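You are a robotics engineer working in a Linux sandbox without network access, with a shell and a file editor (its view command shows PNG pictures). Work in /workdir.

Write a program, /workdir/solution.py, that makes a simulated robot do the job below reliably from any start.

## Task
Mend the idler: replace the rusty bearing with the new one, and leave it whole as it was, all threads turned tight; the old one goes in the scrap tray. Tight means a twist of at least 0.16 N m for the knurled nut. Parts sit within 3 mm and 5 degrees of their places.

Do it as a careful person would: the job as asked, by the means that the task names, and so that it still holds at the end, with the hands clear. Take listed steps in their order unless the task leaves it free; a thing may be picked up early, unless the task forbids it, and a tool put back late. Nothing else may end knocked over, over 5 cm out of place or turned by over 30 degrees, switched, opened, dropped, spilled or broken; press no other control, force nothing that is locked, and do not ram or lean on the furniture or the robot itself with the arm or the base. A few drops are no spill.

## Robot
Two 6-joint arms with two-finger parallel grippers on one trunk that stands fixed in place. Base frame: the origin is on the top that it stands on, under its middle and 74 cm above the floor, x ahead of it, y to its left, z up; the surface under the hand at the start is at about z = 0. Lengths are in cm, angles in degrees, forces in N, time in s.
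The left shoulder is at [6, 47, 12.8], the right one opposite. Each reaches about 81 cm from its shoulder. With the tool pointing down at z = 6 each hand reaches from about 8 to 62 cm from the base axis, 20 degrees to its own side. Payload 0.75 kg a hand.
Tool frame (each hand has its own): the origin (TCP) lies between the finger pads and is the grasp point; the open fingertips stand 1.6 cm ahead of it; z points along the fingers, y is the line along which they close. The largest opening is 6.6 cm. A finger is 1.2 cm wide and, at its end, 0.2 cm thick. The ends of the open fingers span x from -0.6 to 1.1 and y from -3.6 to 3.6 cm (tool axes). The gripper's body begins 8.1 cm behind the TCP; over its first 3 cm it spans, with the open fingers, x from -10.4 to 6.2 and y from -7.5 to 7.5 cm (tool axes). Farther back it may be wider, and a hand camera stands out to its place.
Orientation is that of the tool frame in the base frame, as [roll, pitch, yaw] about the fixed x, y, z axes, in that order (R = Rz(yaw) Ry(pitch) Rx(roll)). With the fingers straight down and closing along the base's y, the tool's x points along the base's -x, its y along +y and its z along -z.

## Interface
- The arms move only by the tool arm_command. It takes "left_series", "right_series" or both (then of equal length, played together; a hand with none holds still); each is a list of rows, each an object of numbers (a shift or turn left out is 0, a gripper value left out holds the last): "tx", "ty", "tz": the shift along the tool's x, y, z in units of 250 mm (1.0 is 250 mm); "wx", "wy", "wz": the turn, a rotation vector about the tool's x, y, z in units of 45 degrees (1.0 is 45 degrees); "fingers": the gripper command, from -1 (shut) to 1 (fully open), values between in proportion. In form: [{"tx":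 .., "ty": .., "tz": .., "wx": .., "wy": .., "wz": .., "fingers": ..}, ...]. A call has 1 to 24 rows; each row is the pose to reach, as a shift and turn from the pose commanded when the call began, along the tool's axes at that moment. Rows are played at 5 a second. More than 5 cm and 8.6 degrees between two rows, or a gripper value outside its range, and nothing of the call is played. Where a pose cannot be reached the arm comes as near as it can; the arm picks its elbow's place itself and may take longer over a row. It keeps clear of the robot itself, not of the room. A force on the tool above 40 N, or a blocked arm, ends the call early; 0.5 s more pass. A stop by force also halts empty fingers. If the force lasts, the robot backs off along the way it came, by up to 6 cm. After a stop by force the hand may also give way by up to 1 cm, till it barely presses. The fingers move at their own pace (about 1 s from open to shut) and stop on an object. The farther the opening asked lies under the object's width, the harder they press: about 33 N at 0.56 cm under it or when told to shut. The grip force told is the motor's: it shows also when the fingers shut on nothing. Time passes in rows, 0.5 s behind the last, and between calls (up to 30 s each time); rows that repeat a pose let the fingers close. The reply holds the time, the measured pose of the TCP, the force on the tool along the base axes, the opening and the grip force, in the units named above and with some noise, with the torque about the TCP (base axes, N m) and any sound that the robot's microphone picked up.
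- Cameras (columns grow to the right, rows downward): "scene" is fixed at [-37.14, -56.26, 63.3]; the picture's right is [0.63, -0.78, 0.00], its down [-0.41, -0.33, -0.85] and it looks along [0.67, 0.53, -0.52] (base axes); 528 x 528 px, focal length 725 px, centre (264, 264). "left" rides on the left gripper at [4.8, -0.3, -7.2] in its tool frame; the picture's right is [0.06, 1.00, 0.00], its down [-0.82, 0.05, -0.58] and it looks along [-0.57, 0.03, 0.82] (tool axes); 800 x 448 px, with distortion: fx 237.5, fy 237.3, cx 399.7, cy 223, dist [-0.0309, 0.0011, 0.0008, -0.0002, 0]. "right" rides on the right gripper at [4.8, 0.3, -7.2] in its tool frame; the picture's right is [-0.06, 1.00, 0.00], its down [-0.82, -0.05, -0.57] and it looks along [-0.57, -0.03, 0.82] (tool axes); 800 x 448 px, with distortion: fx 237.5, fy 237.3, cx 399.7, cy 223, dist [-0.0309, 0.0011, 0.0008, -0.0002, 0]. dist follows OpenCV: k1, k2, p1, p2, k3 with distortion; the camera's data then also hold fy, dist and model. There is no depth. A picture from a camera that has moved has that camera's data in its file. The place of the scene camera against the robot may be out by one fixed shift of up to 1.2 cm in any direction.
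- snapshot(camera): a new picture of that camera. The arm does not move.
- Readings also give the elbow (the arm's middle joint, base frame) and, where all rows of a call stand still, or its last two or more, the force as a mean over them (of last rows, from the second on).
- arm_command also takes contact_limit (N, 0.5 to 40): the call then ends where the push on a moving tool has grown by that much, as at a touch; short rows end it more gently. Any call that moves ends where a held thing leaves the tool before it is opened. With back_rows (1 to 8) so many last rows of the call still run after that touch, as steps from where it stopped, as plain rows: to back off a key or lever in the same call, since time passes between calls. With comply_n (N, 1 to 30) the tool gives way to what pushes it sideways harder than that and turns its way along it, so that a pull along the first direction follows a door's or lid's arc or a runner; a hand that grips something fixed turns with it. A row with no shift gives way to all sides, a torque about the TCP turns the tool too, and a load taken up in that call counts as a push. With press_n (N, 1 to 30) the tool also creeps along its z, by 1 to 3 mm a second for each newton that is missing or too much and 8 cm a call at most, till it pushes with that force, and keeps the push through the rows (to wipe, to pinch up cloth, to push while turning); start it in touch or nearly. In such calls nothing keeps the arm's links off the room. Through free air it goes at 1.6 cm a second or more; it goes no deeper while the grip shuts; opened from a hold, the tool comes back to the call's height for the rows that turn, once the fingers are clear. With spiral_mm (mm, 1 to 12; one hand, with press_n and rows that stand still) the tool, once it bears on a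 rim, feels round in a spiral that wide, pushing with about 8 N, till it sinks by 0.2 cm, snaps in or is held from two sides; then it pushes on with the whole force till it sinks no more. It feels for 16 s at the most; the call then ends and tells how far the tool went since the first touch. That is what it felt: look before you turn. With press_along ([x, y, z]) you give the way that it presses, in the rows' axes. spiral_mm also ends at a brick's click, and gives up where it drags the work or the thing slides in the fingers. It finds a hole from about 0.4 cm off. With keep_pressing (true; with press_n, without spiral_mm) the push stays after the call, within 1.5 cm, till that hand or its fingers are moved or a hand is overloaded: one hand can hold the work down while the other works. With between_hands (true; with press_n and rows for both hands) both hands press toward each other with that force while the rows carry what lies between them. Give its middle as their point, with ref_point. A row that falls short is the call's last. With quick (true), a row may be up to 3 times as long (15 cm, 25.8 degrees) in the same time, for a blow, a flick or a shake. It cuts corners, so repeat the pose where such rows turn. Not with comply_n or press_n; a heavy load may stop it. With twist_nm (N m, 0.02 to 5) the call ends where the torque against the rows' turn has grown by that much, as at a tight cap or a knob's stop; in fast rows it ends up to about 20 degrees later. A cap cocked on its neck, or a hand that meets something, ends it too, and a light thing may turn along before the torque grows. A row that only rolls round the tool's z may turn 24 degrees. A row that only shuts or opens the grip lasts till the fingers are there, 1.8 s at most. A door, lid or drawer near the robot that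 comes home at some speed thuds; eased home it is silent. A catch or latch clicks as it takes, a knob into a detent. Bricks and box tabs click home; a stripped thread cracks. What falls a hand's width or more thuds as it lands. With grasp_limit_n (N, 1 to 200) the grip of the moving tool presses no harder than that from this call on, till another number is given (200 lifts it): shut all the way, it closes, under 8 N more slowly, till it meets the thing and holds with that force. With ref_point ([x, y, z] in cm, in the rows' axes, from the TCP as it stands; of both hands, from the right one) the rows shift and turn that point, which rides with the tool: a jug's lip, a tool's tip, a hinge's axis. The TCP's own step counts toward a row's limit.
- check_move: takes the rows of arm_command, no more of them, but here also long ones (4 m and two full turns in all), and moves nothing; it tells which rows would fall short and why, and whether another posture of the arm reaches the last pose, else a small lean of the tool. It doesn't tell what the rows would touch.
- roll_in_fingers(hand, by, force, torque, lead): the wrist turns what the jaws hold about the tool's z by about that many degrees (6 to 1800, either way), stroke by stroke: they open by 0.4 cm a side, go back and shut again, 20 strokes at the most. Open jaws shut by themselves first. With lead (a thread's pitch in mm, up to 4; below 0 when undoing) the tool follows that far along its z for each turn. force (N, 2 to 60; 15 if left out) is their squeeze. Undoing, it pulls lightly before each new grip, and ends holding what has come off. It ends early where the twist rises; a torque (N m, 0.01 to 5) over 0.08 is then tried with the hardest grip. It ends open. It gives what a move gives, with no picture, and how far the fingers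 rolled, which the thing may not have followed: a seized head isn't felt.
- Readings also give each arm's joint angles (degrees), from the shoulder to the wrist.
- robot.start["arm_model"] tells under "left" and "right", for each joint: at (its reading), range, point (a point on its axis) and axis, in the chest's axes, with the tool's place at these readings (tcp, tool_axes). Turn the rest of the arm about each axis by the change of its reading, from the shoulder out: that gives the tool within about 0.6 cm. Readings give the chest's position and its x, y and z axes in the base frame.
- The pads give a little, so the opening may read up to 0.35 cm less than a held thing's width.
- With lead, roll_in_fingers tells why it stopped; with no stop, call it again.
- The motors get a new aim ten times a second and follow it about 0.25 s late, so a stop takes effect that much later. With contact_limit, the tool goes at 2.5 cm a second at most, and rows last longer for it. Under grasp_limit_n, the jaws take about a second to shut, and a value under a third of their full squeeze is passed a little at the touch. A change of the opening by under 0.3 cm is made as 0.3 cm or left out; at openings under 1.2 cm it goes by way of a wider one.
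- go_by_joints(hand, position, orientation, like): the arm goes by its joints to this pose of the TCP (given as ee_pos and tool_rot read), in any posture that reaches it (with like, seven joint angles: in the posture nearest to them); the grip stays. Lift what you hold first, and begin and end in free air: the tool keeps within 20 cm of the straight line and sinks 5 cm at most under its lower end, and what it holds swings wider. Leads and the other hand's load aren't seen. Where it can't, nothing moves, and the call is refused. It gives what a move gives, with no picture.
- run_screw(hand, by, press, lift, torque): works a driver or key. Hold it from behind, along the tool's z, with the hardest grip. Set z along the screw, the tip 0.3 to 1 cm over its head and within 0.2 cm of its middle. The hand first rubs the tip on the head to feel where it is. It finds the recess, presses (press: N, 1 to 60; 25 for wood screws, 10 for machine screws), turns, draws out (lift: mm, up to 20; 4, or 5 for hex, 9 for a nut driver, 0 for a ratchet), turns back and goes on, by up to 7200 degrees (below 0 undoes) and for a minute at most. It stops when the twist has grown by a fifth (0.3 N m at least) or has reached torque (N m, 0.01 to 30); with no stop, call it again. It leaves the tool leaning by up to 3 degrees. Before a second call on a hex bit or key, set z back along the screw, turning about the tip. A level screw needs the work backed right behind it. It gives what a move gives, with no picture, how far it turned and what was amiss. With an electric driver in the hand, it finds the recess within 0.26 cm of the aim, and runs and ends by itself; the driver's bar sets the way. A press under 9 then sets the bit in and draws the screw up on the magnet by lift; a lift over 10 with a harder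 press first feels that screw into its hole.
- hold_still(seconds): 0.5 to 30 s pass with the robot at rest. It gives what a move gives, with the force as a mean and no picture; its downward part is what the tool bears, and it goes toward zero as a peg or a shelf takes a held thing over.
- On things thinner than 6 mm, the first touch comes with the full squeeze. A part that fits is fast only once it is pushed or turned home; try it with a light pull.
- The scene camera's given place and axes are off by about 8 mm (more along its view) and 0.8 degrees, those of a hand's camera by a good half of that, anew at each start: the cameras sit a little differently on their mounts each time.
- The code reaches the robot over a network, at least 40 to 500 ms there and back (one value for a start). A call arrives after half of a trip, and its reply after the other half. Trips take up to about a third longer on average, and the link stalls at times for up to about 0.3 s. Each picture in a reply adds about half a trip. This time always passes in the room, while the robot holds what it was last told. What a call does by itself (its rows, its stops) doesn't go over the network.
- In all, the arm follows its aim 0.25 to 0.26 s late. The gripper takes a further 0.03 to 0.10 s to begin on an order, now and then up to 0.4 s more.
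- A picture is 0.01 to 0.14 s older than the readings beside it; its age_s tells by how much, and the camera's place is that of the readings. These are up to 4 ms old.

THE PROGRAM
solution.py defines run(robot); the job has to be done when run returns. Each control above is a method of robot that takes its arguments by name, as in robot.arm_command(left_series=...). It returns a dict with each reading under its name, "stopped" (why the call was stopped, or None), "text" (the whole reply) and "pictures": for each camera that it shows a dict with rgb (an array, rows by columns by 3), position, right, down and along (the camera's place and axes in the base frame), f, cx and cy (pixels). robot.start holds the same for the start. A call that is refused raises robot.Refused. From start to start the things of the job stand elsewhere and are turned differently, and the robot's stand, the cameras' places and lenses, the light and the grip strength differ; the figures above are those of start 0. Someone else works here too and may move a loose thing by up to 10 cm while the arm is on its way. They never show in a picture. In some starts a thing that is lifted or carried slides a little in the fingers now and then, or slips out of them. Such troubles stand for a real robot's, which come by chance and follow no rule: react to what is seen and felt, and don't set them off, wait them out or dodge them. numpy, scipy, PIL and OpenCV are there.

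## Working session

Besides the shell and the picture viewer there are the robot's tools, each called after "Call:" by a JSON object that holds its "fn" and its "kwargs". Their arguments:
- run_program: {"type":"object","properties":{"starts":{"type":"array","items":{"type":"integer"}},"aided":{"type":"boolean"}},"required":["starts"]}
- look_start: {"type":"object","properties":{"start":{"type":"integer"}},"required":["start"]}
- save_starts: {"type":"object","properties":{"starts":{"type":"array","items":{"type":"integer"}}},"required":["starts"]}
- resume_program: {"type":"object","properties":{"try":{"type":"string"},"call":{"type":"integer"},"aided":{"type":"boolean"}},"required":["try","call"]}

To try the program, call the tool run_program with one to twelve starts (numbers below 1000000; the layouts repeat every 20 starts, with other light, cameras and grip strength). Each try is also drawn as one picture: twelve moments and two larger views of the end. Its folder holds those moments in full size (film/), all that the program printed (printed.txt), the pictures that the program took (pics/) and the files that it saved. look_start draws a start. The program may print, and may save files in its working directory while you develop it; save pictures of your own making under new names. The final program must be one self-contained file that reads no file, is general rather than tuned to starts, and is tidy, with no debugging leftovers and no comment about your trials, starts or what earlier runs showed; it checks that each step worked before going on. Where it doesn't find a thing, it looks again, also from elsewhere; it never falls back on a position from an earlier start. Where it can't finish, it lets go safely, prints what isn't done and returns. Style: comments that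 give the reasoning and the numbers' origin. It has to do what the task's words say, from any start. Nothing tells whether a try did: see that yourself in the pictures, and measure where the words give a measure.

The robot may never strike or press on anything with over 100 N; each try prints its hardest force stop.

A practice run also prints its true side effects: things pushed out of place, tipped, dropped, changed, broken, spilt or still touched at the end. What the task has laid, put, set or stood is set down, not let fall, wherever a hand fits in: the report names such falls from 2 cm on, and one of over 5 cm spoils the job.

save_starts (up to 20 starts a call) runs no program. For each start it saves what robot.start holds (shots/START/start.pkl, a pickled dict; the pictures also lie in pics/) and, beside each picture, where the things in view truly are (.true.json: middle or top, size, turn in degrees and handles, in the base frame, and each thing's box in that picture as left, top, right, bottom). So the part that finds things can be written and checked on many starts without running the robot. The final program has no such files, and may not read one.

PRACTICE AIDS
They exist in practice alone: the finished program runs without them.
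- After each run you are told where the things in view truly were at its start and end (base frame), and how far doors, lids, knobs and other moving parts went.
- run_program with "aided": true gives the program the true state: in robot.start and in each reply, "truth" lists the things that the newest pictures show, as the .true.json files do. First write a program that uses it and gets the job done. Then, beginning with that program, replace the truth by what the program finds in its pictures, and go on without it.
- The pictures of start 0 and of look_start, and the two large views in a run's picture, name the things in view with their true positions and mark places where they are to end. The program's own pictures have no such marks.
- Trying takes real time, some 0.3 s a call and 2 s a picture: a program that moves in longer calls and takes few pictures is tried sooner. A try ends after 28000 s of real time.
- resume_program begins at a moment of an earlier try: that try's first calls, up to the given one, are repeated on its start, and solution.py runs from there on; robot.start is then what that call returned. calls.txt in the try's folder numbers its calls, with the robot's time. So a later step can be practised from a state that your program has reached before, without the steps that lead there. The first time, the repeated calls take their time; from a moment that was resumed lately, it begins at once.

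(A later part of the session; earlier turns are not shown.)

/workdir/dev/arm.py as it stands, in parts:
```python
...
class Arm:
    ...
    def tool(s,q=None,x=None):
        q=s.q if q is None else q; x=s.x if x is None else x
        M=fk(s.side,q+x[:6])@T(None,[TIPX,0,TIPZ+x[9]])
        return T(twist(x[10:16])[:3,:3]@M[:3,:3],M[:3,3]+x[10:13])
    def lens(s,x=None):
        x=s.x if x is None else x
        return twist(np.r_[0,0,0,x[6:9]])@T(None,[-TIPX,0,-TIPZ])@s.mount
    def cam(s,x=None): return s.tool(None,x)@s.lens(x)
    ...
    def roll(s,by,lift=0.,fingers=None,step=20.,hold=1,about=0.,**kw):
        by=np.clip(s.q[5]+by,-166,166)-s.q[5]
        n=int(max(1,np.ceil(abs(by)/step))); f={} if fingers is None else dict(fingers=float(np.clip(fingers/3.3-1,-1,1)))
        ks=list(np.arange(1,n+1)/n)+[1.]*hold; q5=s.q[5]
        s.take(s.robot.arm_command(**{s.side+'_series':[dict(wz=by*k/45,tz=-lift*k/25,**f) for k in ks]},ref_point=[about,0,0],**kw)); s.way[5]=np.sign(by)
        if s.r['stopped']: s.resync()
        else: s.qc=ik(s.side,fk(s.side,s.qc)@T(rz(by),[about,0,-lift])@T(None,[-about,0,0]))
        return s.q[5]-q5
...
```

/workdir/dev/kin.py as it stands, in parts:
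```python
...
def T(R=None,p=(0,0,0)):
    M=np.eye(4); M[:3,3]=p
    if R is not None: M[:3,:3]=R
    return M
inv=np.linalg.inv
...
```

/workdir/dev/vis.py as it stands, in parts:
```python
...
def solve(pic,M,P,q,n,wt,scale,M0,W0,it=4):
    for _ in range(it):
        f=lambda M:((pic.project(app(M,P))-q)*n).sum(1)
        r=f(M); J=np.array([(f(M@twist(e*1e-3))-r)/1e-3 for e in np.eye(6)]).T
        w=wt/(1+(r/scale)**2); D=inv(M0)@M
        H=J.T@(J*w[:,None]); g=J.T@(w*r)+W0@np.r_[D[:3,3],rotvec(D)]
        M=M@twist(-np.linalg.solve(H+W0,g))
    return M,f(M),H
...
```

View /workdir/tmp/a.png

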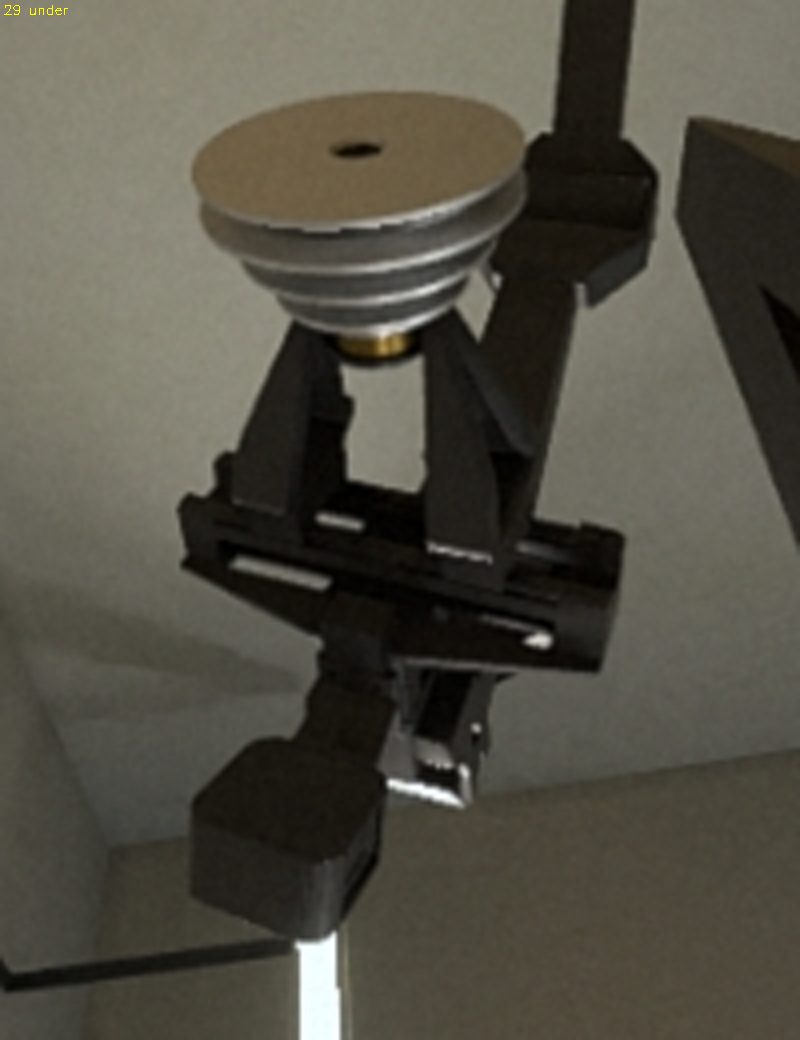

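```bash
mkdir -p /workdir/src && cd /workdir && cat > src/a_geo.py <<'EOF'
"""Mend the idler: nut off, pulley stack off, swap the bearing, stack on, nut tight.

The joints are soft and their readings are some degrees out, while the parts fit
the shaft to a fraction of a millimetre. So each arm calibrates itself on the
bracket's plate, seen by its hand camera, and measures every part it holds with
that same camera. Lengths are in cm, angles in degrees, poses are 4 x 4 matrices.
"""
from collections import namedtuple

import cv2
import numpy as np
from numpy.linalg import inv, norm
from scipy.ndimage import distance_transform_edt, gaussian_filter1d
from scipy.spatial.transform import Rotation


class Trouble(Exception):
    """A step did not work."""


# ------------------------------------------------------------------ geometry

def rx(angle):
    c, s = np.cos(np.radians(angle)), np.sin(np.radians(angle))
    return np.array([[1, 0, 0], [0, c, -s], [0, s, c]])


def ry(angle):
    c, s = np.cos(np.radians(angle)), np.sin(np.radians(angle))
    return np.array([[c, 0, s], [0, 1, 0], [-s, 0, c]])


def rz(angle):
    c, s = np.cos(np.radians(angle)), np.sin(np.radians(angle))
    return np.array([[c, -s, 0], [s, c, 0], [0, 0, 1]])


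def pose(turn=None, place=(0, 0, 0)):
    M = np.eye(4)
    M[:3, 3] = place
    if turn is not None:
        M[:3, :3] = turn
    return M


def rotvec(M):
    return Rotation.from_matrix(M[:3, :3]).as_rotvec(degrees=True)


def twist(x):
    """The pose made of a shift x[:3] and a rotation vector x[3:]."""
    return pose(Rotation.from_rotvec(x[3:], degrees=True).as_matrix(), x[:3])


def gap(A, B):
    """Shift and rotation vector from A to B, in A's axes."""
    D = inv(A) @ B
    return np.r_[D[:3, 3], rotvec(D)]


def carry(M, points):
    return np.asarray(points, float) @ M[:3, :3].T + M[:3, 3]


def raised(M, dz):
    return pose(None, [0, 0, dz]) @ M


def at_height(M, z):
    return raised(M, z - M[2, 3])


def azimuth(v):
    return np.degrees(np.arctan2(v[1], v[0]))


def wrap(angle):
    return (angle + 180) % 360 - 180


def lean(M):
    """Angle between the z axis of M and the vertical."""
    return np.degrees(np.arccos(min(1., abs(M[2, 2]))))


def pointing_down(yaw, tilt=0.):
    """Tool axes: the hand camera toward `yaw`, the fingers tilted away from it."""
    return rz(yaw) @ np.diag([1., -1, -1]) @ ry(-tilt)


# ---------------------------------------------------------------- kinematics
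# Link lengths are those of robot.start["arm_model"]. The upper arm has a kink.

SHOULDER = {'left': np.array([6, 47, 12.8]), 'right': np.array([6, -47, 12.8])}
UPPER_ARM, KINK, FOREARM, HAND = 30.585, 11.227, 30.0, 19.98
ROLL_LIMIT = 166  # the wrist rolls to 170 either way


def links(side, q):
    frames = [pose(rz(q[0]), SHOULDER[side])]
    for step in (pose(ry(q[1])), pose(ry(q[2]), ry(KINK) @ [0, 0, UPPER_ARM]), pose(rz(q[3])),
                 pose(ry(q[4]), [0, 0, FOREARM]), pose(rz(q[5]), [0, 0, HAND])):
        frames.append(frames[-1] @ step)
    return frames


def forward(side, q):
    return links(side, q)[-1]


def jacobian(side, q):
    """Shift and turn of the TCP in base axes for one degree of each joint."""
    frames = links(side, q)
    J = np.zeros((6, 6))
    for i, (F, k) in enumerate(zip(frames, (2, 1, 1, 2, 1, 2))):
        J[:, i] = np.r_[np.radians(np.cross(F[:3, k], frames[-1][:3, 3] - F[:3, 3])), F[:3, k]]
    return J


def backward(side, M):
    """Joint angles, elbow up, that put the TCP at M."""
    wrist = M[:3, 3] - HAND * M[:3, 2] - SHOULDER[side]
    d = norm(wrist)

    def corner(a, b, opposite):
        return np.degrees(np.arccos(np.clip((a * a + b * b - opposite ** 2) / (2 * a * b), -1, 1)))

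    q0 = azimuth(wrist)
    q1 = azimuth([wrist[2], norm(wrist[:2])]) - corner(UPPER_ARM, d, FOREARM) - KINK
    q2 = 180 - corner(UPPER_ARM, FOREARM, d) + KINK
    W = (rz(q0) @ ry(q1 + q2)).T @ M[:3, :3]
    return np.array([q0, q1, q2, azimuth(W[:, 2]), np.degrees(np.arccos(W[2, 2])),
                     azimuth([-W[2, 0], W[2, 1]])])


def read_pose(reply, side):
    turn = Rotation.from_euler('xyz', reply[side + '_tool_rot'], degrees=True)
    return pose(turn.as_matrix(), reply[side + '_ee_pos'])
EOF
cat > src/b_vis.py <<'EOF'


# ---------------------------------------------------------------- the things
# Sizes were measured with the hand cameras. A part's frame lies in the middle of
# its underside. `rings` are its sharp circular edges as (radius, height), `solid`
# the cylinders (radius, from, to) that can hide them, `grip` the height of the
# fingertips when it is held, `width` the opening read then, and `seat` the height
# of its underside on the shaft.

Part = namedtuple('Part', 'name rings solid grip width seat colour')
NUT = Part('nut', [(1.35, 1.5), (.35, 1.5), (1.35, 0)], [(1.35, 0, 1.5)], .3, 2.55, 10.1, 'grey')
NEW = Part('new bearing', [(1.5, 1.1), (.62, 1.1), (1.5, 0)], [(1.5, 0, 1.1)], .2, 2.85, 2.8, 'grey')
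OLD = NEW._replace(name='rusty bearing', colour='red')
STACK = Part('pulley', [(4.4, 1.3), (3.6, 2.6), (2.75, 3.9), (1.6, 6.2)],
             [(4.4, 0, 1.3), (3.6, 1.3, 2.6), (2.75, 2.6, 3.9), (1.6, 3.9, 6.2)], 4.15, 3.28, 3.9, 'grey')

PLATE, BOARD, TRAY = (8., 5.2, 1.4), (7., 5., .9), (6., 4.5, 2.6)  # half length, half width, top
PLATE_HOLES = [(a * 6.2, b * 3.4) for a in (-1, 1) for b in (-1, 1)]
SHAFT = [(2.2, 1.4, 2.3), (.6, 2.3, 10.9)]
SHAFT_STEP, STUD_TOP = 9.8, 10.9

# Outline of the +y finger's end as the hand camera sees it, in tool axes with the
# jaws shut, and the middle of the fingertips, which is the point that is steered.
FINGER = np.array([[1.37, 1.64, -1.44], [.89, .01, 1.56], [-.11, -.01, 1.40], [-1.21, .30, -1.48]])
TIP = np.array([.38, 0, 1.5])


# -------------------------------------------------------------------- vision
# In this section M is always the pose of the thing in the camera's frame.

class Picture:
    """A picture with its lens. Colours are judged against the table's wood,
    which takes out the camera's colour cast and the light's strength."""

    def __init__(self, data):
        self.image = data['rgb'].astype(np.float32)
        U, _, Vt = np.linalg.svd(np.array([data['right'], data['down'], data['along']], float).T)
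        self.told = pose(U @ Vt, data['position'])
        self.focal = np.array([data['f'], data.get('fy', data['f'])])
        self.centre = np.array([data['cx'], data['cy']])
        self.distortion = np.array(data.get('dist', np.zeros(5)), float)
        self.blind = np.zeros(self.image.shape[:2], np.uint8)
        some = self.image[::3, ::3].reshape(-1, 3) + 1
        red, yellow = np.log(some[:, 0] / some[:, 1]), np.log(some[:, 1] / some[:, 2])
        wooden = (yellow > .35) & (yellow < 1) & (red > .05) & (red < .45) & (some[:, 0] > 70)
        self.wood = np.median(some[wooden], 0) if wooden.sum() > 50 else np.array([150., 120, 75])

    def tones(self, rgb):
        """Brightness, redness and yellowness as logarithms; wood has 0 for each."""
        L = np.log((np.maximum(rgb, 0) + 3) / (self.wood + 3))
        return L[..., 1], L[..., 0] - L[..., 1], L[..., 1] - L[..., 2]

    def project(self, P):
        z = np.maximum(P[..., 2], 1e-3)
        x, y = P[..., 0] / z, P[..., 1] / z
        k1, k2, p1, p2, k3 = self.distortion
        r2 = np.minimum(x * x + y * y, 6)
        g = 1 + r2 * (k1 + r2 * (k2 + r2 * k3))
        return np.stack([x * g + 2 * p1 * x * y + p2 * (r2 + 2 * x * x),
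                         y * g + 2 * p2 * x * y + p1 * (r2 + 2 * y * y)], -1) * self.focal + self.centre

    def sample(self, uv):
        uv = uv.astype(np.float32)
        return cv2.remap(self.image, uv[..., 0], uv[..., 1], cv2.INTER_CUBIC, borderMode=cv2.BORDER_REPLICATE)

    def shows(self, uv, margin=4):
        """Which of these pixels lie in the picture and not behind the fingers."""
        rows, columns = self.blind.shape
        u, v = np.clip(uv[..., 0], 0, columns - 1), np.clip(uv[..., 1], 0, rows - 1)
        return ((u > margin) & (u < columns - 1 - margin) & (v > margin) & (v < rows - 1 - margin)
                & (self.blind[v.astype(int), u.astype(int)] == 0))

    def blank_fingers(self, mount, opening):
        for sign in (-1, 1):
            outline = np.vstack([[1.9, 3.3, -4.3], FINGER, [-2.1, .5, -4.]])
            uv = self.project(carry(inv(mount), (outline + [0, opening / 2, 0]) * [1, sign, 1]))
            edge = self.centre[0] + sign * 900
            cv2.fillPoly(self.blind, [np.int32(np.r_[uv, [[uv[-1, 0], 600], [edge, 600], [edge, uv[0, 1]]]])], 1)
        self.blind = cv2.dilate(self.blind, np.ones((7, 7), np.uint8))

    def plan(self, M, z, half, cell):
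        """The plane at height z of frame M seen from above: its tones, which cells
        the picture shows, and the cells' coordinates along either axis."""
        grid = np.arange(-half, half + cell / 2, cell)
        X, Y = np.meshgrid(grid, grid)
        P = carry(M, np.stack([X, Y, np.full_like(X, z)], -1))
        uv = self.project(P)
        seen = self.shows(uv, 1) & (P[..., 2] > .3 * norm(P, axis=-1))
        return self.tones(cv2.GaussianBlur(self.sample(uv), (0, 0), .8)), seen, grid


def painted(tones, colour):
    """Which pixels have this colour; each limit lies midway between neighbours."""
    bright, red, yellow = tones
    green = (.5 * yellow - red > .14) & (bright > -1.5)
    if colour == 'green':
        return green
    if colour == 'red':
        return (red > .3) & (bright > -2.3)
    if colour == 'grey':
        return (yellow < -.22) & (red < .1) & (bright > -1.4) & ~green
    warm = (red > -.12) & (red < .25) & (yellow > -.15)
    if colour == 'brown':
        return warm & (red > .03) & (bright < -.35)
    return warm & (bright > -.9)


def blurred(mask, kernel):
    """The share of the kernel that the mask fills, for every place."""
    kernel = kernel.astype(np.float32)
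    return cv2.filter2D(mask.astype(np.float32), -1, kernel / kernel.sum(), borderType=cv2.BORDER_CONSTANT)


def find_slab(picture, M, size, colour, half, yaws, cell=.25):
    """Place and yaw, in frame M, of a coloured oblong with wood round it, and a
    score that is 1 where all of that is seen."""
    length, width, top = size
    tones, seen, grid = picture.plan(M, top, half, cell)
    own = seen & painted(tones, colour)
    sign = own * 1. - (seen & painted(tones, 'wood') & ~own)
    X, Y = np.meshgrid(*[cell * np.arange(-(11 // cell), 11 // cell + 1)] * 2)
    best = -np.inf, None
    for yaw in yaws:
        u, v = np.abs(np.tensordot(rz(yaw)[:2, :2].T, [X, Y], 1))
        inner = (u < length) & (v < width)
        rim = (u < length + 1.2) & (v < width + 1.2) & ~inner
        score = .7 * blurred(sign, inner) - .3 * blurred(sign, rim)
        i, j = np.unravel_index(score.argmax(), score.shape)
        if score[i, j] > best[0]:
            best = score[i, j], pose(rz(yaw), [grid[j], grid[i], 0])
    return best[::-1]


def circle(radius, z, count, middle=(0, 0)):
    """Points and tangents of a level circle."""
    a = np.arange(count) * 2 * np.pi / count
    c, s, flat = np.cos(a), np.sin(a), np.zeros(count)
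    return np.c_[middle[0] + radius * c, middle[1] + radius * s, flat + z], np.c_[-s, c, flat]


def hidden(P, eye, cylinders, grow=0.):
    """Which points the cylinders round the z axis hide from the eye."""
    d = eye - P
    d[np.abs(d[:, 2]) < 1e-9, 2] = 1e-9
    nearest = -(P[:, :2] * d[:, :2]).sum(1) / np.maximum((d[:, :2] ** 2).sum(1), 1e-9)
    out = np.zeros(len(P), bool)
    for radius, low, high in cylinders:
        ends = np.sort([(low + .01 - P[:, 2]) / d[:, 2], (high - .01 - P[:, 2]) / d[:, 2]], 0).clip(0, 1)
        t = np.clip(nearest, *ends)
        out |= (ends[1] > ends[0]) & (norm(P[:, :2] + t[:, None] * d[:, :2], axis=1) < radius + grow - .002)
    return out


def across(picture, M, P, tangents):
    """Pixels of edge points, and the edge's normal there."""
    uv = picture.project(carry(M, P))
    t = picture.project(carry(M, P + .01 * tangents)) - uv
    return uv, np.c_[-t[:, 1], t[:, 0]] / (norm(t, axis=1)[:, None] + 1e-12)


def find_edges(picture, M, P, tangents, span, strength):
    """Looks `span` pixels to either side of each edge point for the peak of
    strength(colours, their slope). Gives its pixel, the normal and its height."""
    uv, n = across(picture, M, P, tangents)
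    s = np.arange(-span - 4, span + 4.01, .5)
    line, along = uv[:, None] + s[None, :, None] * n[:, None], n[:, None, ::-1] * [1, -1]
    colours = sum(picture.sample(line + k * along) for k in (-.8, 0, .8)) / 3
    g = strength(colours, 2 * gaussian_filter1d(colours, 1.2, axis=1, order=1))
    peak = (g >= np.roll(g, 1, 1)) & (g >= np.roll(g, -1, 1)) & (np.abs(s) <= span)
    k = np.where(peak, g * np.exp(-.5 * (s / (1.2 * span)) ** 2), -1e9).argmax(1).clip(1, len(s) - 2)
    i = np.arange(len(P))
    a, b, c = g[i, k - 1], g[i, k], g[i, k + 1]
    offset = s[k] + .5 * np.clip(.5 * (a - c) / np.minimum(a - 2 * b + c, -1e-6), -.5, .5)
    return uv + offset[:, None] * n, n, b * peak[i, k]


def brighter(colours, slope):
    return slope[..., 0]


def any_change(colours, slope):
    return norm(slope, axis=2) / (norm(colours.mean(1), axis=1)[:, None] + 25)


def align(picture, M, P, pixels, normals, span, guess, weight):
    """Robust least squares: the pose that brings the points P onto the edges found,
    held toward `guess` by `weight`. Also the misses and the pose's information."""
    def misses(M):
        return ((picture.project(carry(M, P)) - pixels) * normals).sum(1)

    for _ in range(4):
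        r = misses(M)
        J = np.array([(misses(M @ step) - r) / 1e-3 for step in SMALL_STEPS]).T
        w = 1 / max(span / 4, .6) ** 2 / (1 + (r / max(span / 6, .3)) ** 2)
        information = J.T @ (J * w[:, None])
        M = M @ twist(-np.linalg.solve(information + weight, J.T @ (w * r) + weight @ gap(guess, M)))
    return M, np.abs(misses(M)), information


SMALL_STEPS = [twist(e * 1e-3) for e in np.eye(6)]


def within(*spread):
    return np.diag(1 / np.array(spread, float) ** 2)


def fit_plate(picture, M, guess, weight, spans, cylinders):
    """Fits the bracket's outline and its four holes. Gives the pose, its
    information, and whether enough of the outline was found."""
    def green_to_wood(colours, slope):
        _, red, yellow = picture.tones(gaussian_filter1d(colours, 1.5, axis=1))
        fits = (np.roll(red, 6, 1) < -.17) & (np.roll(red, -5, 1) > -.12) & (np.roll(yellow, -5, 1) > -.15)
        return slope[..., 0] * fits

    def clear(P, grow):
        return ~hidden(P, eye, cylinders, grow) & picture.shows(picture.project(carry(M, P)))

    for span in spans:
        eye, P, tangents = inv(M)[:3, 3], [], []
        for k in range(4):
            out, half = PLATE[k % 2], PLATE[1 - k % 2]
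            normal, along = rz(90 * k).T[:2]
            # A side that faces the camera meets the wood at its foot.
            z = 0 if eye @ normal > out else PLATE[2]
            s = np.arange(.4 - half, half - .39, .3)
            P.append(normal * out + s[:, None] * along + [0, 0, z])
            tangents.append(np.tile(along, (len(s), 1)))
        P, tangents = np.vstack(P), np.vstack(tangents)
        due = clear(P, .25)
        if due.sum() < 25:
            return M, None, False
        pixels, normals, strength = find_edges(picture, M, P[due], tangents[due], span, green_to_wood)
        good = (strength > 3) & picture.shows(pixels)
        found = [(P[due][good], pixels[good], normals[good])]
        for hole in PLATE_HOLES if span <= 3 else ():
            P, tangents = circle(.44, PLATE[2], 8, hole)
            if clear(P, .15).all():
                pixels, normals, strength = find_edges(picture, M, P, tangents, 1.5, lambda c, slope: slope[..., 1])
                if strength.min() > 5:
                    found.append((P, pixels, normals))
        M, miss, information = align(picture, M, *map(np.vstack, zip(*found)), span, guess, weight)
    return M, information, (miss[:good.sum()] < .6).sum() >= max(25, .6 * due.sum())


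def outline(picture, M, part):
    """The points of a part's rings that can be seen, with their tangents."""
    P, tangents = map(np.vstack, zip(*(circle(r, z, int(16 + 20 * min(r, 2))) for r, z in part.rings)))
    seen = ~hidden(P, inv(M)[:3, 3], part.solid) & picture.shows(picture.project(carry(M, P)))
    return P[seen], tangents[seen]


def fit_part(picture, part, guess, spread, search=0.):
    """Fits a part's rings, first trying level shifts of up to `search` cm.
    Gives the pose and the share of the visible rings that lies on edges."""
    M = guess
    P, tangents = outline(picture, M, part)
    if len(P) < 25:
        return M, 0.
    if search:
        pixel = norm(M[:3, 3]) / picture.focal[0]
        grid = np.arange(-search, search + pixel, max(1.5 * pixel, search / 20))
        shifts = np.array([[x, y, 0] for x in grid for y in grid])
        n, uv = across(picture, M, P, tangents)[1], picture.project(carry(M, P + shifts[:, None]))
        a, b = picture.sample(uv + 1.5 * n), picture.sample(uv - 1.5 * n)
        score = np.minimum(norm(a - b, axis=2) / (norm(a + b, axis=2) + 50), .15).mean(1)
        M = M @ pose(None, shifts[score.argmax()])
    for span in (4, 2.5, 1.5):
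        P, tangents = outline(picture, M, part)
        if len(P) < 25:
            return M, 0.
        pixels, normals, strength = find_edges(picture, M, P, tangents, span, any_change)
        good = strength > .04
        M, miss, _ = align(picture, M, P[good], pixels[good], normals[good], span, guess, within(*spread))
    return M, np.exp(-.5 * (miss / .45) ** 2).sum() / len(P)


def find_blobs(picture, M, part, half, cell=.25):
    """Places in frame M where a disc of the part's colour stands out, best first."""
    radius, _, top = part.solid[0]
    tones, seen, grid = picture.plan(M, top, half, cell)
    mask = seen & painted(tones, part.colour)
    r = np.hypot(*np.meshgrid(*[cell * np.arange(-((radius + 1.5) // cell), (radius + 1.5) // cell + 1)] * 2))
    score = blurred(mask, (r < radius) & (r > .4 * radius)) - blurred(mask, (r > radius + .4) & (r < radius + 1.3))
    peaks = np.argwhere((score == cv2.dilate(score, np.ones((9, 9)))) & (score > .25))
    return [np.array([grid[j], grid[i], 0]) for i, j in sorted(peaks, key=lambda p: -score[tuple(p)])[:6]]


def fit_fingers(picture, mount, opening):
    """Corrects the camera's place on the gripper from the fingers' outline, dark
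    against the table. Gives None where the outline isn't clear."""
    P, tangents = [], []
    for sign in (-1, 1):
        V = (FINGER + [0, opening / 2, 0]) * [1, sign, 1]
        for k, stretch in enumerate(((.35, .92, 16), (.2, .8, 8), (.08, .8, 16))):
            d = V[k + 1] - V[k]
            P.append(V[k] + np.linspace(*stretch)[:, None] * d)
            tangents.append(np.tile(sign * d / norm(d), (stretch[2], 1)))
    P, tangents, M = np.vstack(P), np.vstack(tangents), inv(mount)
    grid = np.arange(-1.5, 1.51, .15)
    shifts = np.array(np.meshgrid(grid, grid, grid[::2])).reshape(3, -1).T
    n, uv = across(picture, M, P, tangents)[1], picture.project(carry(M, P)[None] + shifts[:, None])
    a, b = picture.sample(uv + 3 * n)[..., 0], picture.sample(uv - 3 * n)[..., 0]
    M = pose(None, shifts[np.clip((a - b) / (a + b + 20), -.25, .25).mean(1).argmax()]) @ M
    for span in (5, 3, 2):
        pixels, normals, strength = find_edges(picture, M, P, tangents, span, brighter)
        good = strength > 4
        M, miss, _ = align(picture, M, P[good], pixels[good], normals[good], span, M, within(9, 9, 9, 1e-4, 1e-4, 1e-4))
    return inv(M) if (miss < .7).sum() > .72 * len(P) else None
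EOF
cat > dev/base.py <<'EOF'
import pickle,sys,glob
exec(open('/workdir/src/a_geo.py').read()); exec(open('/workdir/src/b_vis.py').read())
np.set_printoptions(precision=2,suppress=True,linewidth=200)
def load(f): return pickle.load(open(f'/workdir/runs/{f}/log.pkl','rb'))
def pic_of(l):
    p=Picture(l['p'])
    if 'mount' in l: p.blank_fingers(l['mount'],l['open'])
    return p
def tru(l,name):
    for t in l['truth'] or []:
        if name in t['name'] and 'centre' in t: return t
def draw(p,M,part,half=60,sc=3,txt=''):
    P,_=outline(p,M,part); uv=p.project(carry(M,P)); c=p.project(carry(M,[[0,0,part.solid[-1][2]/2]]))[0]
    A=np.array([[sc,0,sc*(half-c[0])],[0,sc,sc*(half-c[1])]],float)
    im=cv2.warpAffine(np.uint8(p.image[...,::-1]).copy(),A,(int(2*half*sc),)*2,flags=cv2.INTER_CUBIC)
    for u in uv@A[:,:2].T+A[:,2]: cv2.circle(im,tuple(np.int32(u*16)),12,(0,255,0),-1,cv2.LINE_AA,4)
    cv2.putText(im,txt,(3,14),0,.45,(0,255,255),1); return im
def montage(ims,cols,out):
    while len(ims)%cols: ims.append(ims[0]*0)
    cv2.imwrite(out,np.vstack([np.hstack(ims[i:i+cols]) for i in range(0,len(ims),cols)]))
EOF
cat > dev/t14.py <<'EOF'
exec(open('dev/base.py').read())
from scipy.optimize import least_squares
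views={'nut':[],'stack':[],'bare':[]}
L=load('011_start1')
for i in (0,1): views['nut'].append(L[i])
for i in (0,1,20,24,25,26): views['stack'].append(L[i])
for i in (33,34): views['bare'].append(L[i])
for s in (0,2,5,7,9,14,16,17,18,19):
    for l in load(f'016_start{s}'):
        if l['tag']=='bracket': views['nut'].append(l); views['stack'].append(l)
def ringfit(ls,r,z,cyl):
    for span in (3,2,1.5):
        D=[]
        for l in ls:
            p=l.setdefault('pic',None) or pic_of(l); l['pic']=p; M=inv(l['cam'])@l['B']
            P,Tn=circle(r,z,48); v=~hidden(P,inv(M)[:3,3],cyl,.1)&p.shows(p.project(carry(M,P)))
            if v.sum()<3: continue
            q,n,st=find_edges(p,M,P[v],Tn[v],span,any_change); g=st>.04
            D.append((p,M,P[v][g,:2]/r,q[g],n[g]))
        f=lambda x:np.concatenate([((p.project(carry(M,np.c_[u*x[0],np.full(len(u),x[1])]))-q)*n).sum(1) for p,M,u,q,n in D])
        o=least_squares(f,[r,z],loss='cauchy',f_scale=.3); r,z=o.x
    return round(r,3),round(z,3),len(o.fun),round(np.median(abs(o.fun)),2)
C=[(4.4,3.9,5.2),(3.6,5.3,6.5),(2.75,6.6,7.8),(1.6,7.9,10.1),(1.35,10.2,11.6)]
print('nut top',ringfit(views['nut'],1.35,11.6,[]),'hole',ringfit(views['nut'],.35,11.6,[]))
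for k,(r,z) in enumerate(((4.4,5.2),(3.6,6.5),(2.75,7.8))): print('step',ringfit(views['stack'],r,z,C[k+1:]))
print('washer',ringfit(views['stack'][2:6],1.6,10.1,[(.4,10.2,11)]))
print('rusty',ringfit(views['bare'],1.5,3.9,[(.6,4,11)]))
EOF
python3 dev/t14.py
```

```text
nut top (np.float64(1.376), np.float64(11.373), 2779, np.float64(0.5)) hole (np.float64(0.392), np.float64(11.42), 2924, np.float64(0.45))
step (np.float64(4.416), np.float64(5.041), 2325, np.float64(0.26))
step (np.float64(3.637), np.float64(6.441), 1656, np.float64(0.47))
step (np.float64(2.814), np.float64(7.736), 1695, np.float64(0.4))
washer (np.float64(1.605), np.float64(9.8), 177, np.float64(0.24))
rusty (np.float64(1.501), np.float64(3.621), 76, np.float64(0.29))
```

```bash
cd /workdir && cat > dev/t15.py <<'EOF'
exec(open('dev/base.py').read())
from scipy.optimize import least_squares
from scipy.sparse import lil_matrix
V=[]
L=load('011_start1')
for i in (0,1,4,5,6,7): V.append((L[i],'nut'))
for i in (24,25,26): V.append((L[i],'washer'))
for i in (33,34): V.append((L[i],'bare'))
for s in (0,2,5,7,9,14,17,18,19):
    for l in load(f'016_start{s}'):
        if l['tag']=='bracket': V.append((l,'nut'))
names='L W H Lf Wf foot hx hy hr nr nz hr2 r1 z1 r2 z2 r3 z3 wr wz br bz'.split()
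x0=np.array([8,5.2,1.4,8,5.2,0,6.2,3.4,.44,1.37,11.4,.39,4.41,5.04,3.63,6.44,2.8,7.73,1.6,9.8,1.5,3.62])
C={'nut':[(4.4,3.7,5.0),(3.6,5.1,6.4),(2.8,6.5,7.7),(1.6,7.8,9.8),(1.35,10.,11.35)]}; C['washer']=C['nut'][:4]+[(.4,9.9,10.7)]; C['bare']=[(2.2,1.4,2.3),(1.5,2.6,3.6),(.6,3.7,10.7)]
def feats(x,kind,eye):
    d=dict(zip(names,x)); F=[]
    for k in range(4):
        n,a=rz(90*k).T[:2]; foot=eye@n>(8,5.2)[k%2]; s=np.arange(.4-(5.2,8)[k%2],(5.2,8)[k%2]-.39,.3)
        o=d[('Lf','Wf')[k%2]] if 0 else d[('L','W')[k%2]]
        F.append(('edge',n*o+s[:,None]*a+[0,0,d['foot'] if foot else d['H']],np.tile(a,(len(s),1)),C[kind]))
    for a in (-1,1):
        for b in (-1,1): F.append(('hole',*circle(d['hr'],d['H'],12,(a*d['hx'],b*d['hy'])),C[kind]))
    if kind=='nut': F+=[('ring',*circle(d['nr'],d['nz'],48),[]),('ring',*circle(d['hr2'],d['nz'],16),[])]
    if kind!='bare':
        for k in (1,2,3): F.append(('ring',*circle(d[f'r{k}'],d[f'z{k}'],48),C[kind][k:]))
    if kind=='washer': F.append(('ring',*circle(d['wr'],d['wz'],48),C[kind][4:]))
    if kind=='bare': F.append(('ring',*circle(d['br'],d['bz'],48),C[kind][2:]))
    return F
Ms=[inv(l['cam'])@l['B'] for l,k in V]; pics=[pic_of(l) for l,k in V]; x=x0.copy()
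for span in (2.5,1.5):
    D=[]
    for (l,kind),M,p in zip(V,Ms,pics):
        eye=inv(M)[:3,3]; G=[];Q=[];N=[]
        for t,P,Tn,cyl in feats(x,kind,eye):
            v=~hidden(P,eye,cyl,.15)&p.shows(p.project(carry(M,P)))
            q,n,st=find_edges(p,M,P,Tn,span,{'edge':brighter,'hole':lambda c,s:s[...,1],'ring':any_change}[t]); g=v&(st>(.05 if t=='ring' else 4))
            G.append(g);Q.append(q[g]);N.append(n[g])
        D.append((eye,np.concatenate(G),np.vstack(Q),np.vstack(N)))
    nx=len(x)
    def f(z):
        r=[]
        for i,((l,kind),M,p,(eye,g,q,n)) in enumerate(zip(V,Ms,pics,D)):
            P=np.vstack([F[1] for F in feats(z[:nx],kind,eye)])[g]
            r.append(((p.project(carry(M@twist(z[nx+6*i:nx+6*i+6]),P))-q)*n).sum(1))
        return np.r_[np.concatenate(r),(z[0]-8)*1e3,(z[5]-0)*1e3,z[3]-8,z[4]-5.2]
    z0=np.r_[x,np.zeros(6*len(V))]; S=lil_matrix((len(f(z0)),len(z0))); S[:,:nx]=1; k=0
    for i,d in enumerate(D): m=d[1].sum(); S[k:k+m,nx+6*i:nx+6*i+6]=1; k+=m
    o=least_squares(f,z0,jac_sparsity=S,loss='soft_l1',f_scale=.3,x_scale='jac',max_nfev=25)
    x=o.x[:nx]; Ms=[M@twist(o.x[nx+6*i:nx+6*i+6]) for i,M in enumerate(Ms)]
    print({n:round(float(v),3) for n,v in zip(names,x)},np.median(abs(o.fun)))
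print(o.x[nx:].reshape(-1,6)[:14])
EOF
time python3 dev/t15.py; cat runs/011_start1/printed.txt | grep -m6 true
```

```text
{'L': 8.0, 'W': 5.2, 'H': 1.276, 'Lf': 8.0, 'Wf': 5.2, 'foot': 0.0, 'hx': 6.193, 'hy': 3.394, 'hr': 0.439, 'nr': 1.368, 'nz': 11.293, 'hr2': 0.401, 'r1': 4.411, 'z1': 4.942, 'r2': 3.642, 'z2': 6.409, 'r3': 2.814, 'z3': 7.654, 'wr': 1.61, 'wz': 9.655, 'br': 1.507, 'bz': 3.475} 0.15026457437530144
{'L': 8.0, 'W': 5.2, 'H': 1.274, 'Lf': 8.0, 'Wf': 5.2, 'foot': -0.0, 'hx': 6.193, 'hy': 3.394, 'hr': 0.439, 'nr': 1.365, 'nz': 11.298, 'hr2': 0.406, 'r1': 4.41, 'z1': 4.943, 'r2': 3.635, 'z2': 6.398, 'r3': 2.81, 'z3': 7.649, 'wr': 1.608, 'wz': 9.661, 'br': 1.507, 'bz': 3.473} 0.13934855570480045
[[-0.   -0.   -0.    0.03 -0.02 -0.  ]
 [-0.   -0.    0.   -0.   -0.01  0.  ]
 [ 0.    0.    0.    0.    0.03 -0.  ]
 [-0.   -0.    0.    0.    0.02 -0.  ]
 [ 0.    0.    0.    0.09  0.03 -0.  ]
 [-0.    0.    0.01  0.03  0.02 -0.  ]
 [-0.    0.    0.    0.04 -0.01  0.  ]
 [ 0.    0.    0.    0.02 -0.02 -0.  ]
 [-0.   -0.    0.    0.01 -0.01 -0.  ]
 [-0.    0.   -0.    0.09 -0.05 -0.  ]
 [ 0.    0.    0.   -0.02  0.    0.01]
 [ 0.   -0.    0.    0.02  0.   -0.  ]
 [ 0.   -0.    0.01  0.01  0.02  0.01]
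 [ 0.    0.   -0.    0.01 -0.03 -0.  ]]
    true idler bracket [21.3, 5.1, 5.5] yaw -130.0 tilt 0 [0.0, 10.9]
    true knurled nut [21.3, 5.1, 10.9] yaw -96.0 tilt 0 [10.1, 11.6]
    true idler bracket [21.3, 5.1, 5.5] yaw -130.0 tilt 0 [0.0, 10.9]
    true knurled nut [21.3, 5.1, 11.0] yaw -124.0 tilt 0 [10.2, 11.7]
    true idler bracket [21.3, 5.1, 5.5] yaw -130.0 tilt 0 [0.0, 10.9]
    true knurled nut [21.3, 5.1, 11.1] yaw -155.0 tilt 0 [10.3, 11.8]
real	0m19.514s
user	0m21.200s
sys	0m0.551s
```

```bash
cd /workdir && python3 - <<'EOF'
s=open('src/b_vis.py').read()
s=s.replace("NUT = Part('nut', [(1.35, 1.5), (.35, 1.5), (1.35, 0)], [(1.35, 0, 1.5)], .3, 2.55, 10.1, 'grey')","NUT = Part('nut', [(1.365, 1.53), (.405, 1.53), (1.365, 0)], [(1.365, 0, 1.53)], .45, 2.55, 10.1, 'grey')")
s=s.replace("[(4.4, 1.3), (3.6, 2.6), (2.75, 3.9), (1.6, 6.2)]","[(4.41, 1.42), (3.635, 2.87), (2.81, 4.12), (1.605, 6.17)]")
s=s.replace("[(4.4, 0, 1.3), (3.6, 1.3, 2.6), (2.75, 2.6, 3.9), (1.6, 3.9, 6.2)], 4.15","[(4.41, 0, 1.42), (3.635, 1.42, 2.87), (2.81, 2.87, 4.12), (1.605, 4.12, 6.17)], 4.35")
s=s.replace("(8., 5.2, 1.4), (7.","(8., 5.2, 1.65), (7.").replace("PLATE_HOLES =","PLATE_FOOT = .38  # the plate's sides end this far above the table\nPLATE_HOLES =")
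s=s.replace("z = 0 if eye @ normal > out","z = PLATE_FOOT if eye @ normal > out").replace("[(2.2, 1.4, 2.3), (.6, 2.3, 10.9)]","[(2.2, 1.65, 2.8), (.6, 2.8, 10.9)]")
open('src/b_vis.py','w').write(s)
EOF
cat > dev/t16.py <<'EOF'
exec(open('dev/base.py').read())
L=load('011_start1'); ims=[]
for i,part,held in ((19,NUT,1),(20,NUT,1),(21,NUT,1),(22,NUT,0),(23,NUT,0),(27,STACK,1),(28,STACK,1),(30,STACK,1),(31,STACK,0),(32,STACK,0),(36,OLD,1),(37,OLD,1)):
    l=L[i]; p=pic_of(l); cam=raised(l['cam'],.25); tool=raised(l['tool'],.25)
    if held:
        G=tool@pose(np.diag([1,-1,-1]))@pose(None,[0,0,-part.grip]); M,sh=fit_part(p,part,inv(cam)@G,(.5,.1,.5,1,8,.01),.6); e=gap(G,cam@M)
    else:
        b=find_blobs(p,inv(cam)@pose(None,[*tool[:2,3],0]),part,12); G=pose(None,[*tool[:2,3],0]+b[0])
        M,sh=fit_part(p,part,inv(cam)@G,(1,1,.3,.7,.7,.01),1); e=gap(G,cam@M); print('   blobs',len(b),(cam@M)[:3,3]-l['B'][:3,3]+[21.3,5.1,0],tru(l,part.name)['centre'])
    print(i,l['tag'],e,round(sh,2)); ims.append(draw(p,M,part,100 if part is STACK else 50,1.75 if part is STACK else 3.5,l['tag']))
montage(ims,4,'tmp/a.png')
EOF
python3 dev/t16.py
```

```text
19 pulled [-0.66  0.01  0.37 -0.46  6.05  0.  ] 0.47
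20 nut held [-0.67  0.    0.37  0.06  5.89 -0.  ] 0.45
21 nut over table [-0.67  0.01  0.41 -0.14  6.49  0.  ] 0.51
   blobs 1 [ 8.78 19.67 -0.03] [8.7, 19.6, 0.8]
22 nut parked [-0.04  0.05 -0.03 -0.12 -0.11  0.  ] 0.79
   blobs 1 [ 8.8  19.63 -0.06] [8.7, 19.6, 0.8]
23 nut from above [-0.05  0.05 -0.06 -0.06  0.17  0.  ] 0.78
27 shut pulley [-0.07  0.01  0.24  0.13  0.32 -0.  ] 0.57
28 pulley held [-0.15  0.01  0.19  0.1   1.47  0.  ] 0.56
30 pulley over table [-0.13  0.01  0.15  0.    0.86  0.  ] 0.58
   blobs 1 [17.13 25.88 -0.03] [17.0, 25.9, 2.5]
31 pulley parked [ 0.03 -0.01 -0.03 -0.11 -0.22 -0.  ] 0.58
   blobs 1 [17.15 25.82 -0.04] [17.0, 25.9, 2.5]
32 pulley from above [ 0.04  0.07 -0.04 -0.31 -0.28 -0.  ] 0.54
36 shut rusty [-0.11  0.01 -0.28  0.55  4.73  0.  ] 0.54
37 rusty held [-0.11  0.   -0.3   0.19  4.89  0.  ] 0.53
```

View /workdir/tmp/a.png

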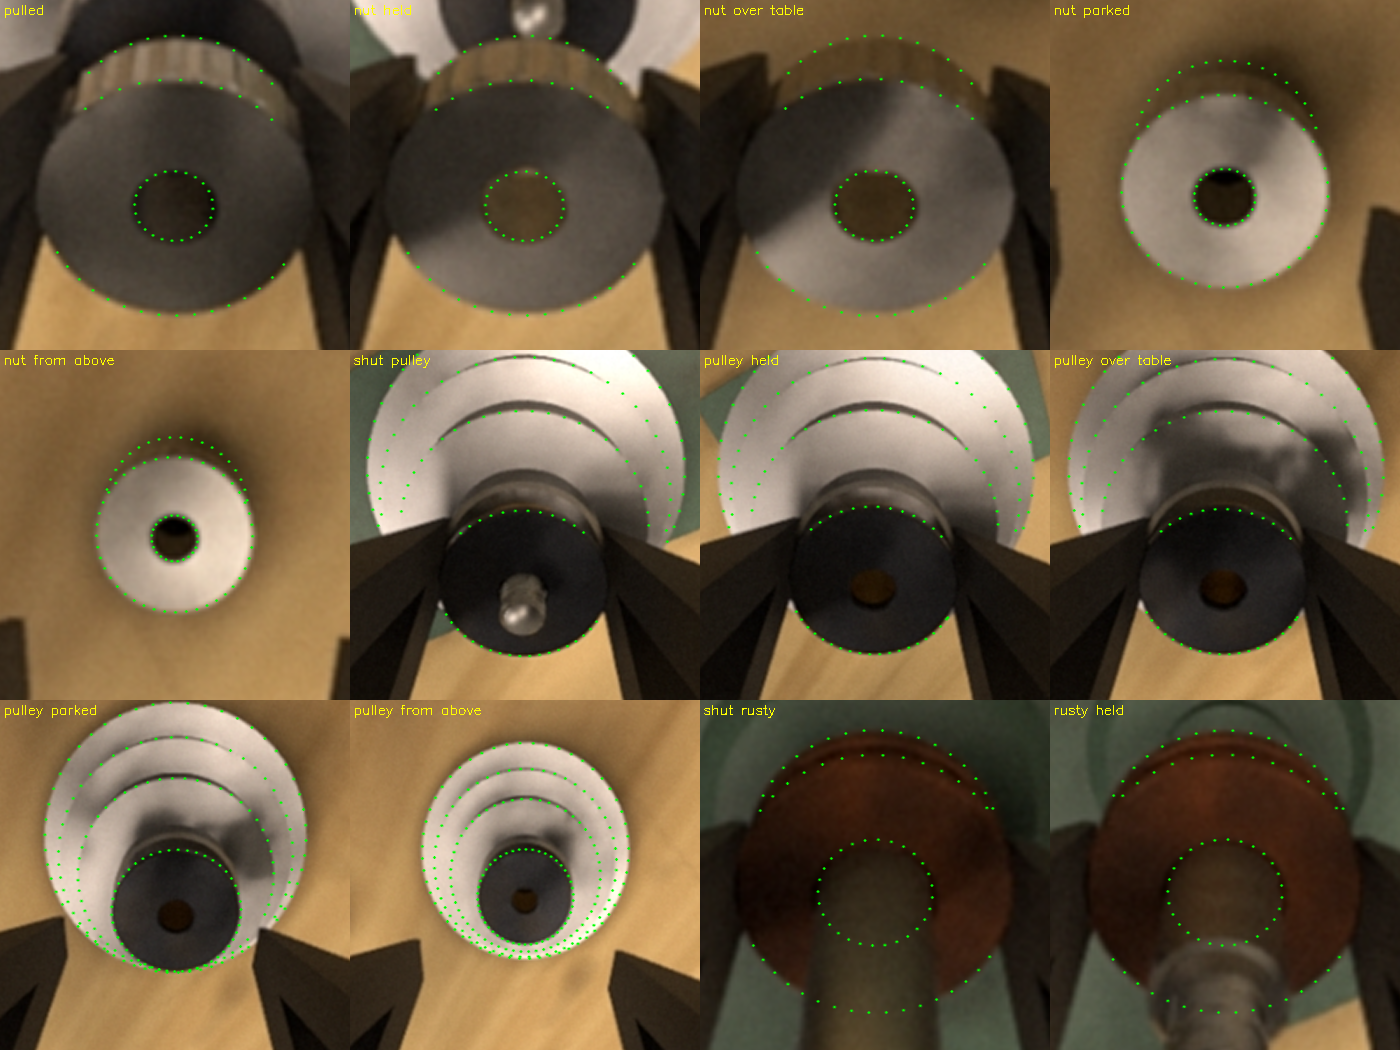

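```bash
cd /workdir && cat > dev/t17.py <<'EOF'
exec(open('dev/base.py').read())
from scipy.optimize import least_squares
L=load('011_start1')
top=NUT._replace(rings=NUT.rings[:2])
D=[]
for i in (2,5,7,9,11,13,15,16,18,19,20,21,22,23):
    l=L[i]; p=Picture(l['p']); cam=raised(l['cam'],.25); tool=raised(l['tool'],.25)
    if i<22: G=pose(None,(tool@[-.3,0,0,1])[:3]-[0,0,.3])
    else: G=pose(None,[8.79,19.65,0]+l['B'][:3,3]-[21.3,5.1,0])
    M,sh=fit_part(p,top,inv(cam)@G,(.5,.5,.5,.1,.1,.01),.8)
    M2,sh2=fit_part(p,top,M,(.5,.5,.5,8,8,.01))
    W=cam@M
    # profile of edge strength down the near side
    eye=inv(M)[:3,3]; a=np.radians(azimuth(eye)+np.arange(-25,26,5)); zs=np.arange(-.6,1.7,.02)
    P=np.stack([1.365*np.cos(a)[None]+0*zs[:,None],1.365*np.sin(a)[None]+0*zs[:,None],zs[:,None]+0*a],-1)
    c=p.sample(p.project(carry(M,P))).mean(1); g=norm(gaussian_filter1d(c,2,axis=0,order=1),axis=1)
    pk=[(round(zs[k],2),round(float(g[k]),1)) for k in range(1,len(g)-1) if g[k]>g[k-1] and g[k]>g[k+1] and g[k]>1]
    print(i,l['tag'],W[:3,3]-l['B'][:3,3],round(sh,2),'free',gap(M,M2),round(sh2,2),tru(l,'nut')['foot_top_z'],'view',round(np.degrees(np.arctan2(norm(eye[:2]),eye[2]))),[(float(a),b) for a,b in pk])
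EOF
python3 dev/t17.py
```

```text
2 shut nut [-0.01 -0.02 10.05] 0.65 free [-0.01  0.04  0.04  0.81 -0.21 -0.  ] 0.64 [10.1, 11.6] view 24 [(0.5, 6.1), (1.54, 2.6)]
5 rolled [-0.03  0.   10.19] 0.65 free [ 0.01 -0.01  0.   -0.12 -0.35  0.  ] 0.66 [10.2, 11.7] view 26 [(0.18, 1.0), (0.46, 12.6), (1.3, 2.3), (1.52, 10.1)]
7 rolled [-0.03 -0.01 10.31] 0.64 free [ 0.01  0.02 -0.02  0.43 -0.49  0.  ] 0.65 [10.3, 11.8] view 26 [(0.2, 1.1), (0.48, 13.7), (1.52, 8.4)]
9 rolled [-0.04 -0.02 10.44] 0.6 free [ 0.01  0.   -0.   -0.03 -0.41  0.  ] 0.59 [10.5, 12.0] view 27 [(0.24, 1.2), (0.48, 15.1), (1.32, 1.5), (1.54, 10.4)]
11 rolled [-0.04 -0.02 10.54] 0.64 free [ 0.    0.01 -0.01  0.15 -0.16 -0.  ] 0.64 [10.6, 12.1] view 27 [(0.22, 1.2), (0.48, 14.5), (1.32, 1.3), (1.54, 9.7)]
13 rolled [-0.02 -0.03 10.66] 0.65 free [ 0.01 -0.    0.   -0.01 -0.25  0.  ] 0.66 [10.7, 12.2] view 27 [(0.5, 14.4), (1.54, 8.4)]
15 rolled [-0.04 -0.02 10.79] 0.61 free [ 0.01  0.    0.    0.03 -0.43  0.  ] 0.61 [10.8, 12.3] view 27 [(0.24, 1.1), (0.5, 13.8), (1.32, 1.8), (1.54, 9.7)]
16 pulled [-0.03 -0.01 10.77] 0.58 free [ 0.02 -0.02  0.02 -0.3  -0.92 -0.  ] 0.59 [10.8, 12.3] view 27 [(0.48, 15.2), (1.54, 8.9)]
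18 rolled [-0.   -0.07 10.86] 0.63 free [-0.02  0.01 -0.01  0.26  0.73 -0.  ] 0.63 [10.8, 12.4] view 28 [(0.22, 1.2), (0.5, 13.7), (1.54, 8.4)]
19 pulled [-0.02 -0.09 11.26] 0.59 free [-0.02  0.02 -0.02  0.38  0.72 -0.  ] 0.6 [11.2, 12.8] view 28 [(0.5, 13.8), (1.52, 8.6)]
20 nut held [-0.13 -0.   14.63] 0.65 free [ 0.01 -0.02 -0.02 -0.45 -0.14  0.  ] 0.65 [14.6, 16.2] view 29 [(-0.28, 2.5), (0.28, 3.0), (0.54, 6.5), (1.52, 6.6)]
21 nut over table [-12.47  14.63   2.25] 0.7 free [ 0.   -0.03 -0.02 -0.63  0.14 -0.  ] 0.72 [2.2, 3.8] view 28 [(0.56, 3.5), (1.54, 1.9)]
22 nut parked [-12.52  14.58  -0.02] 0.94 free [-0.   -0.   -0.   -0.15  0.14 -0.  ] 0.94 [0.0, 1.5] view 21 [(0.58, 1.4), (1.54, 4.7)]
23 nut from above [-12.49  14.54  -0.06] 0.97 free [-0.02  0.01  0.01  0.23  0.54 -0.  ] 0.98 [0.0, 1.5] view 16 [(1.52, 5.7)]
```

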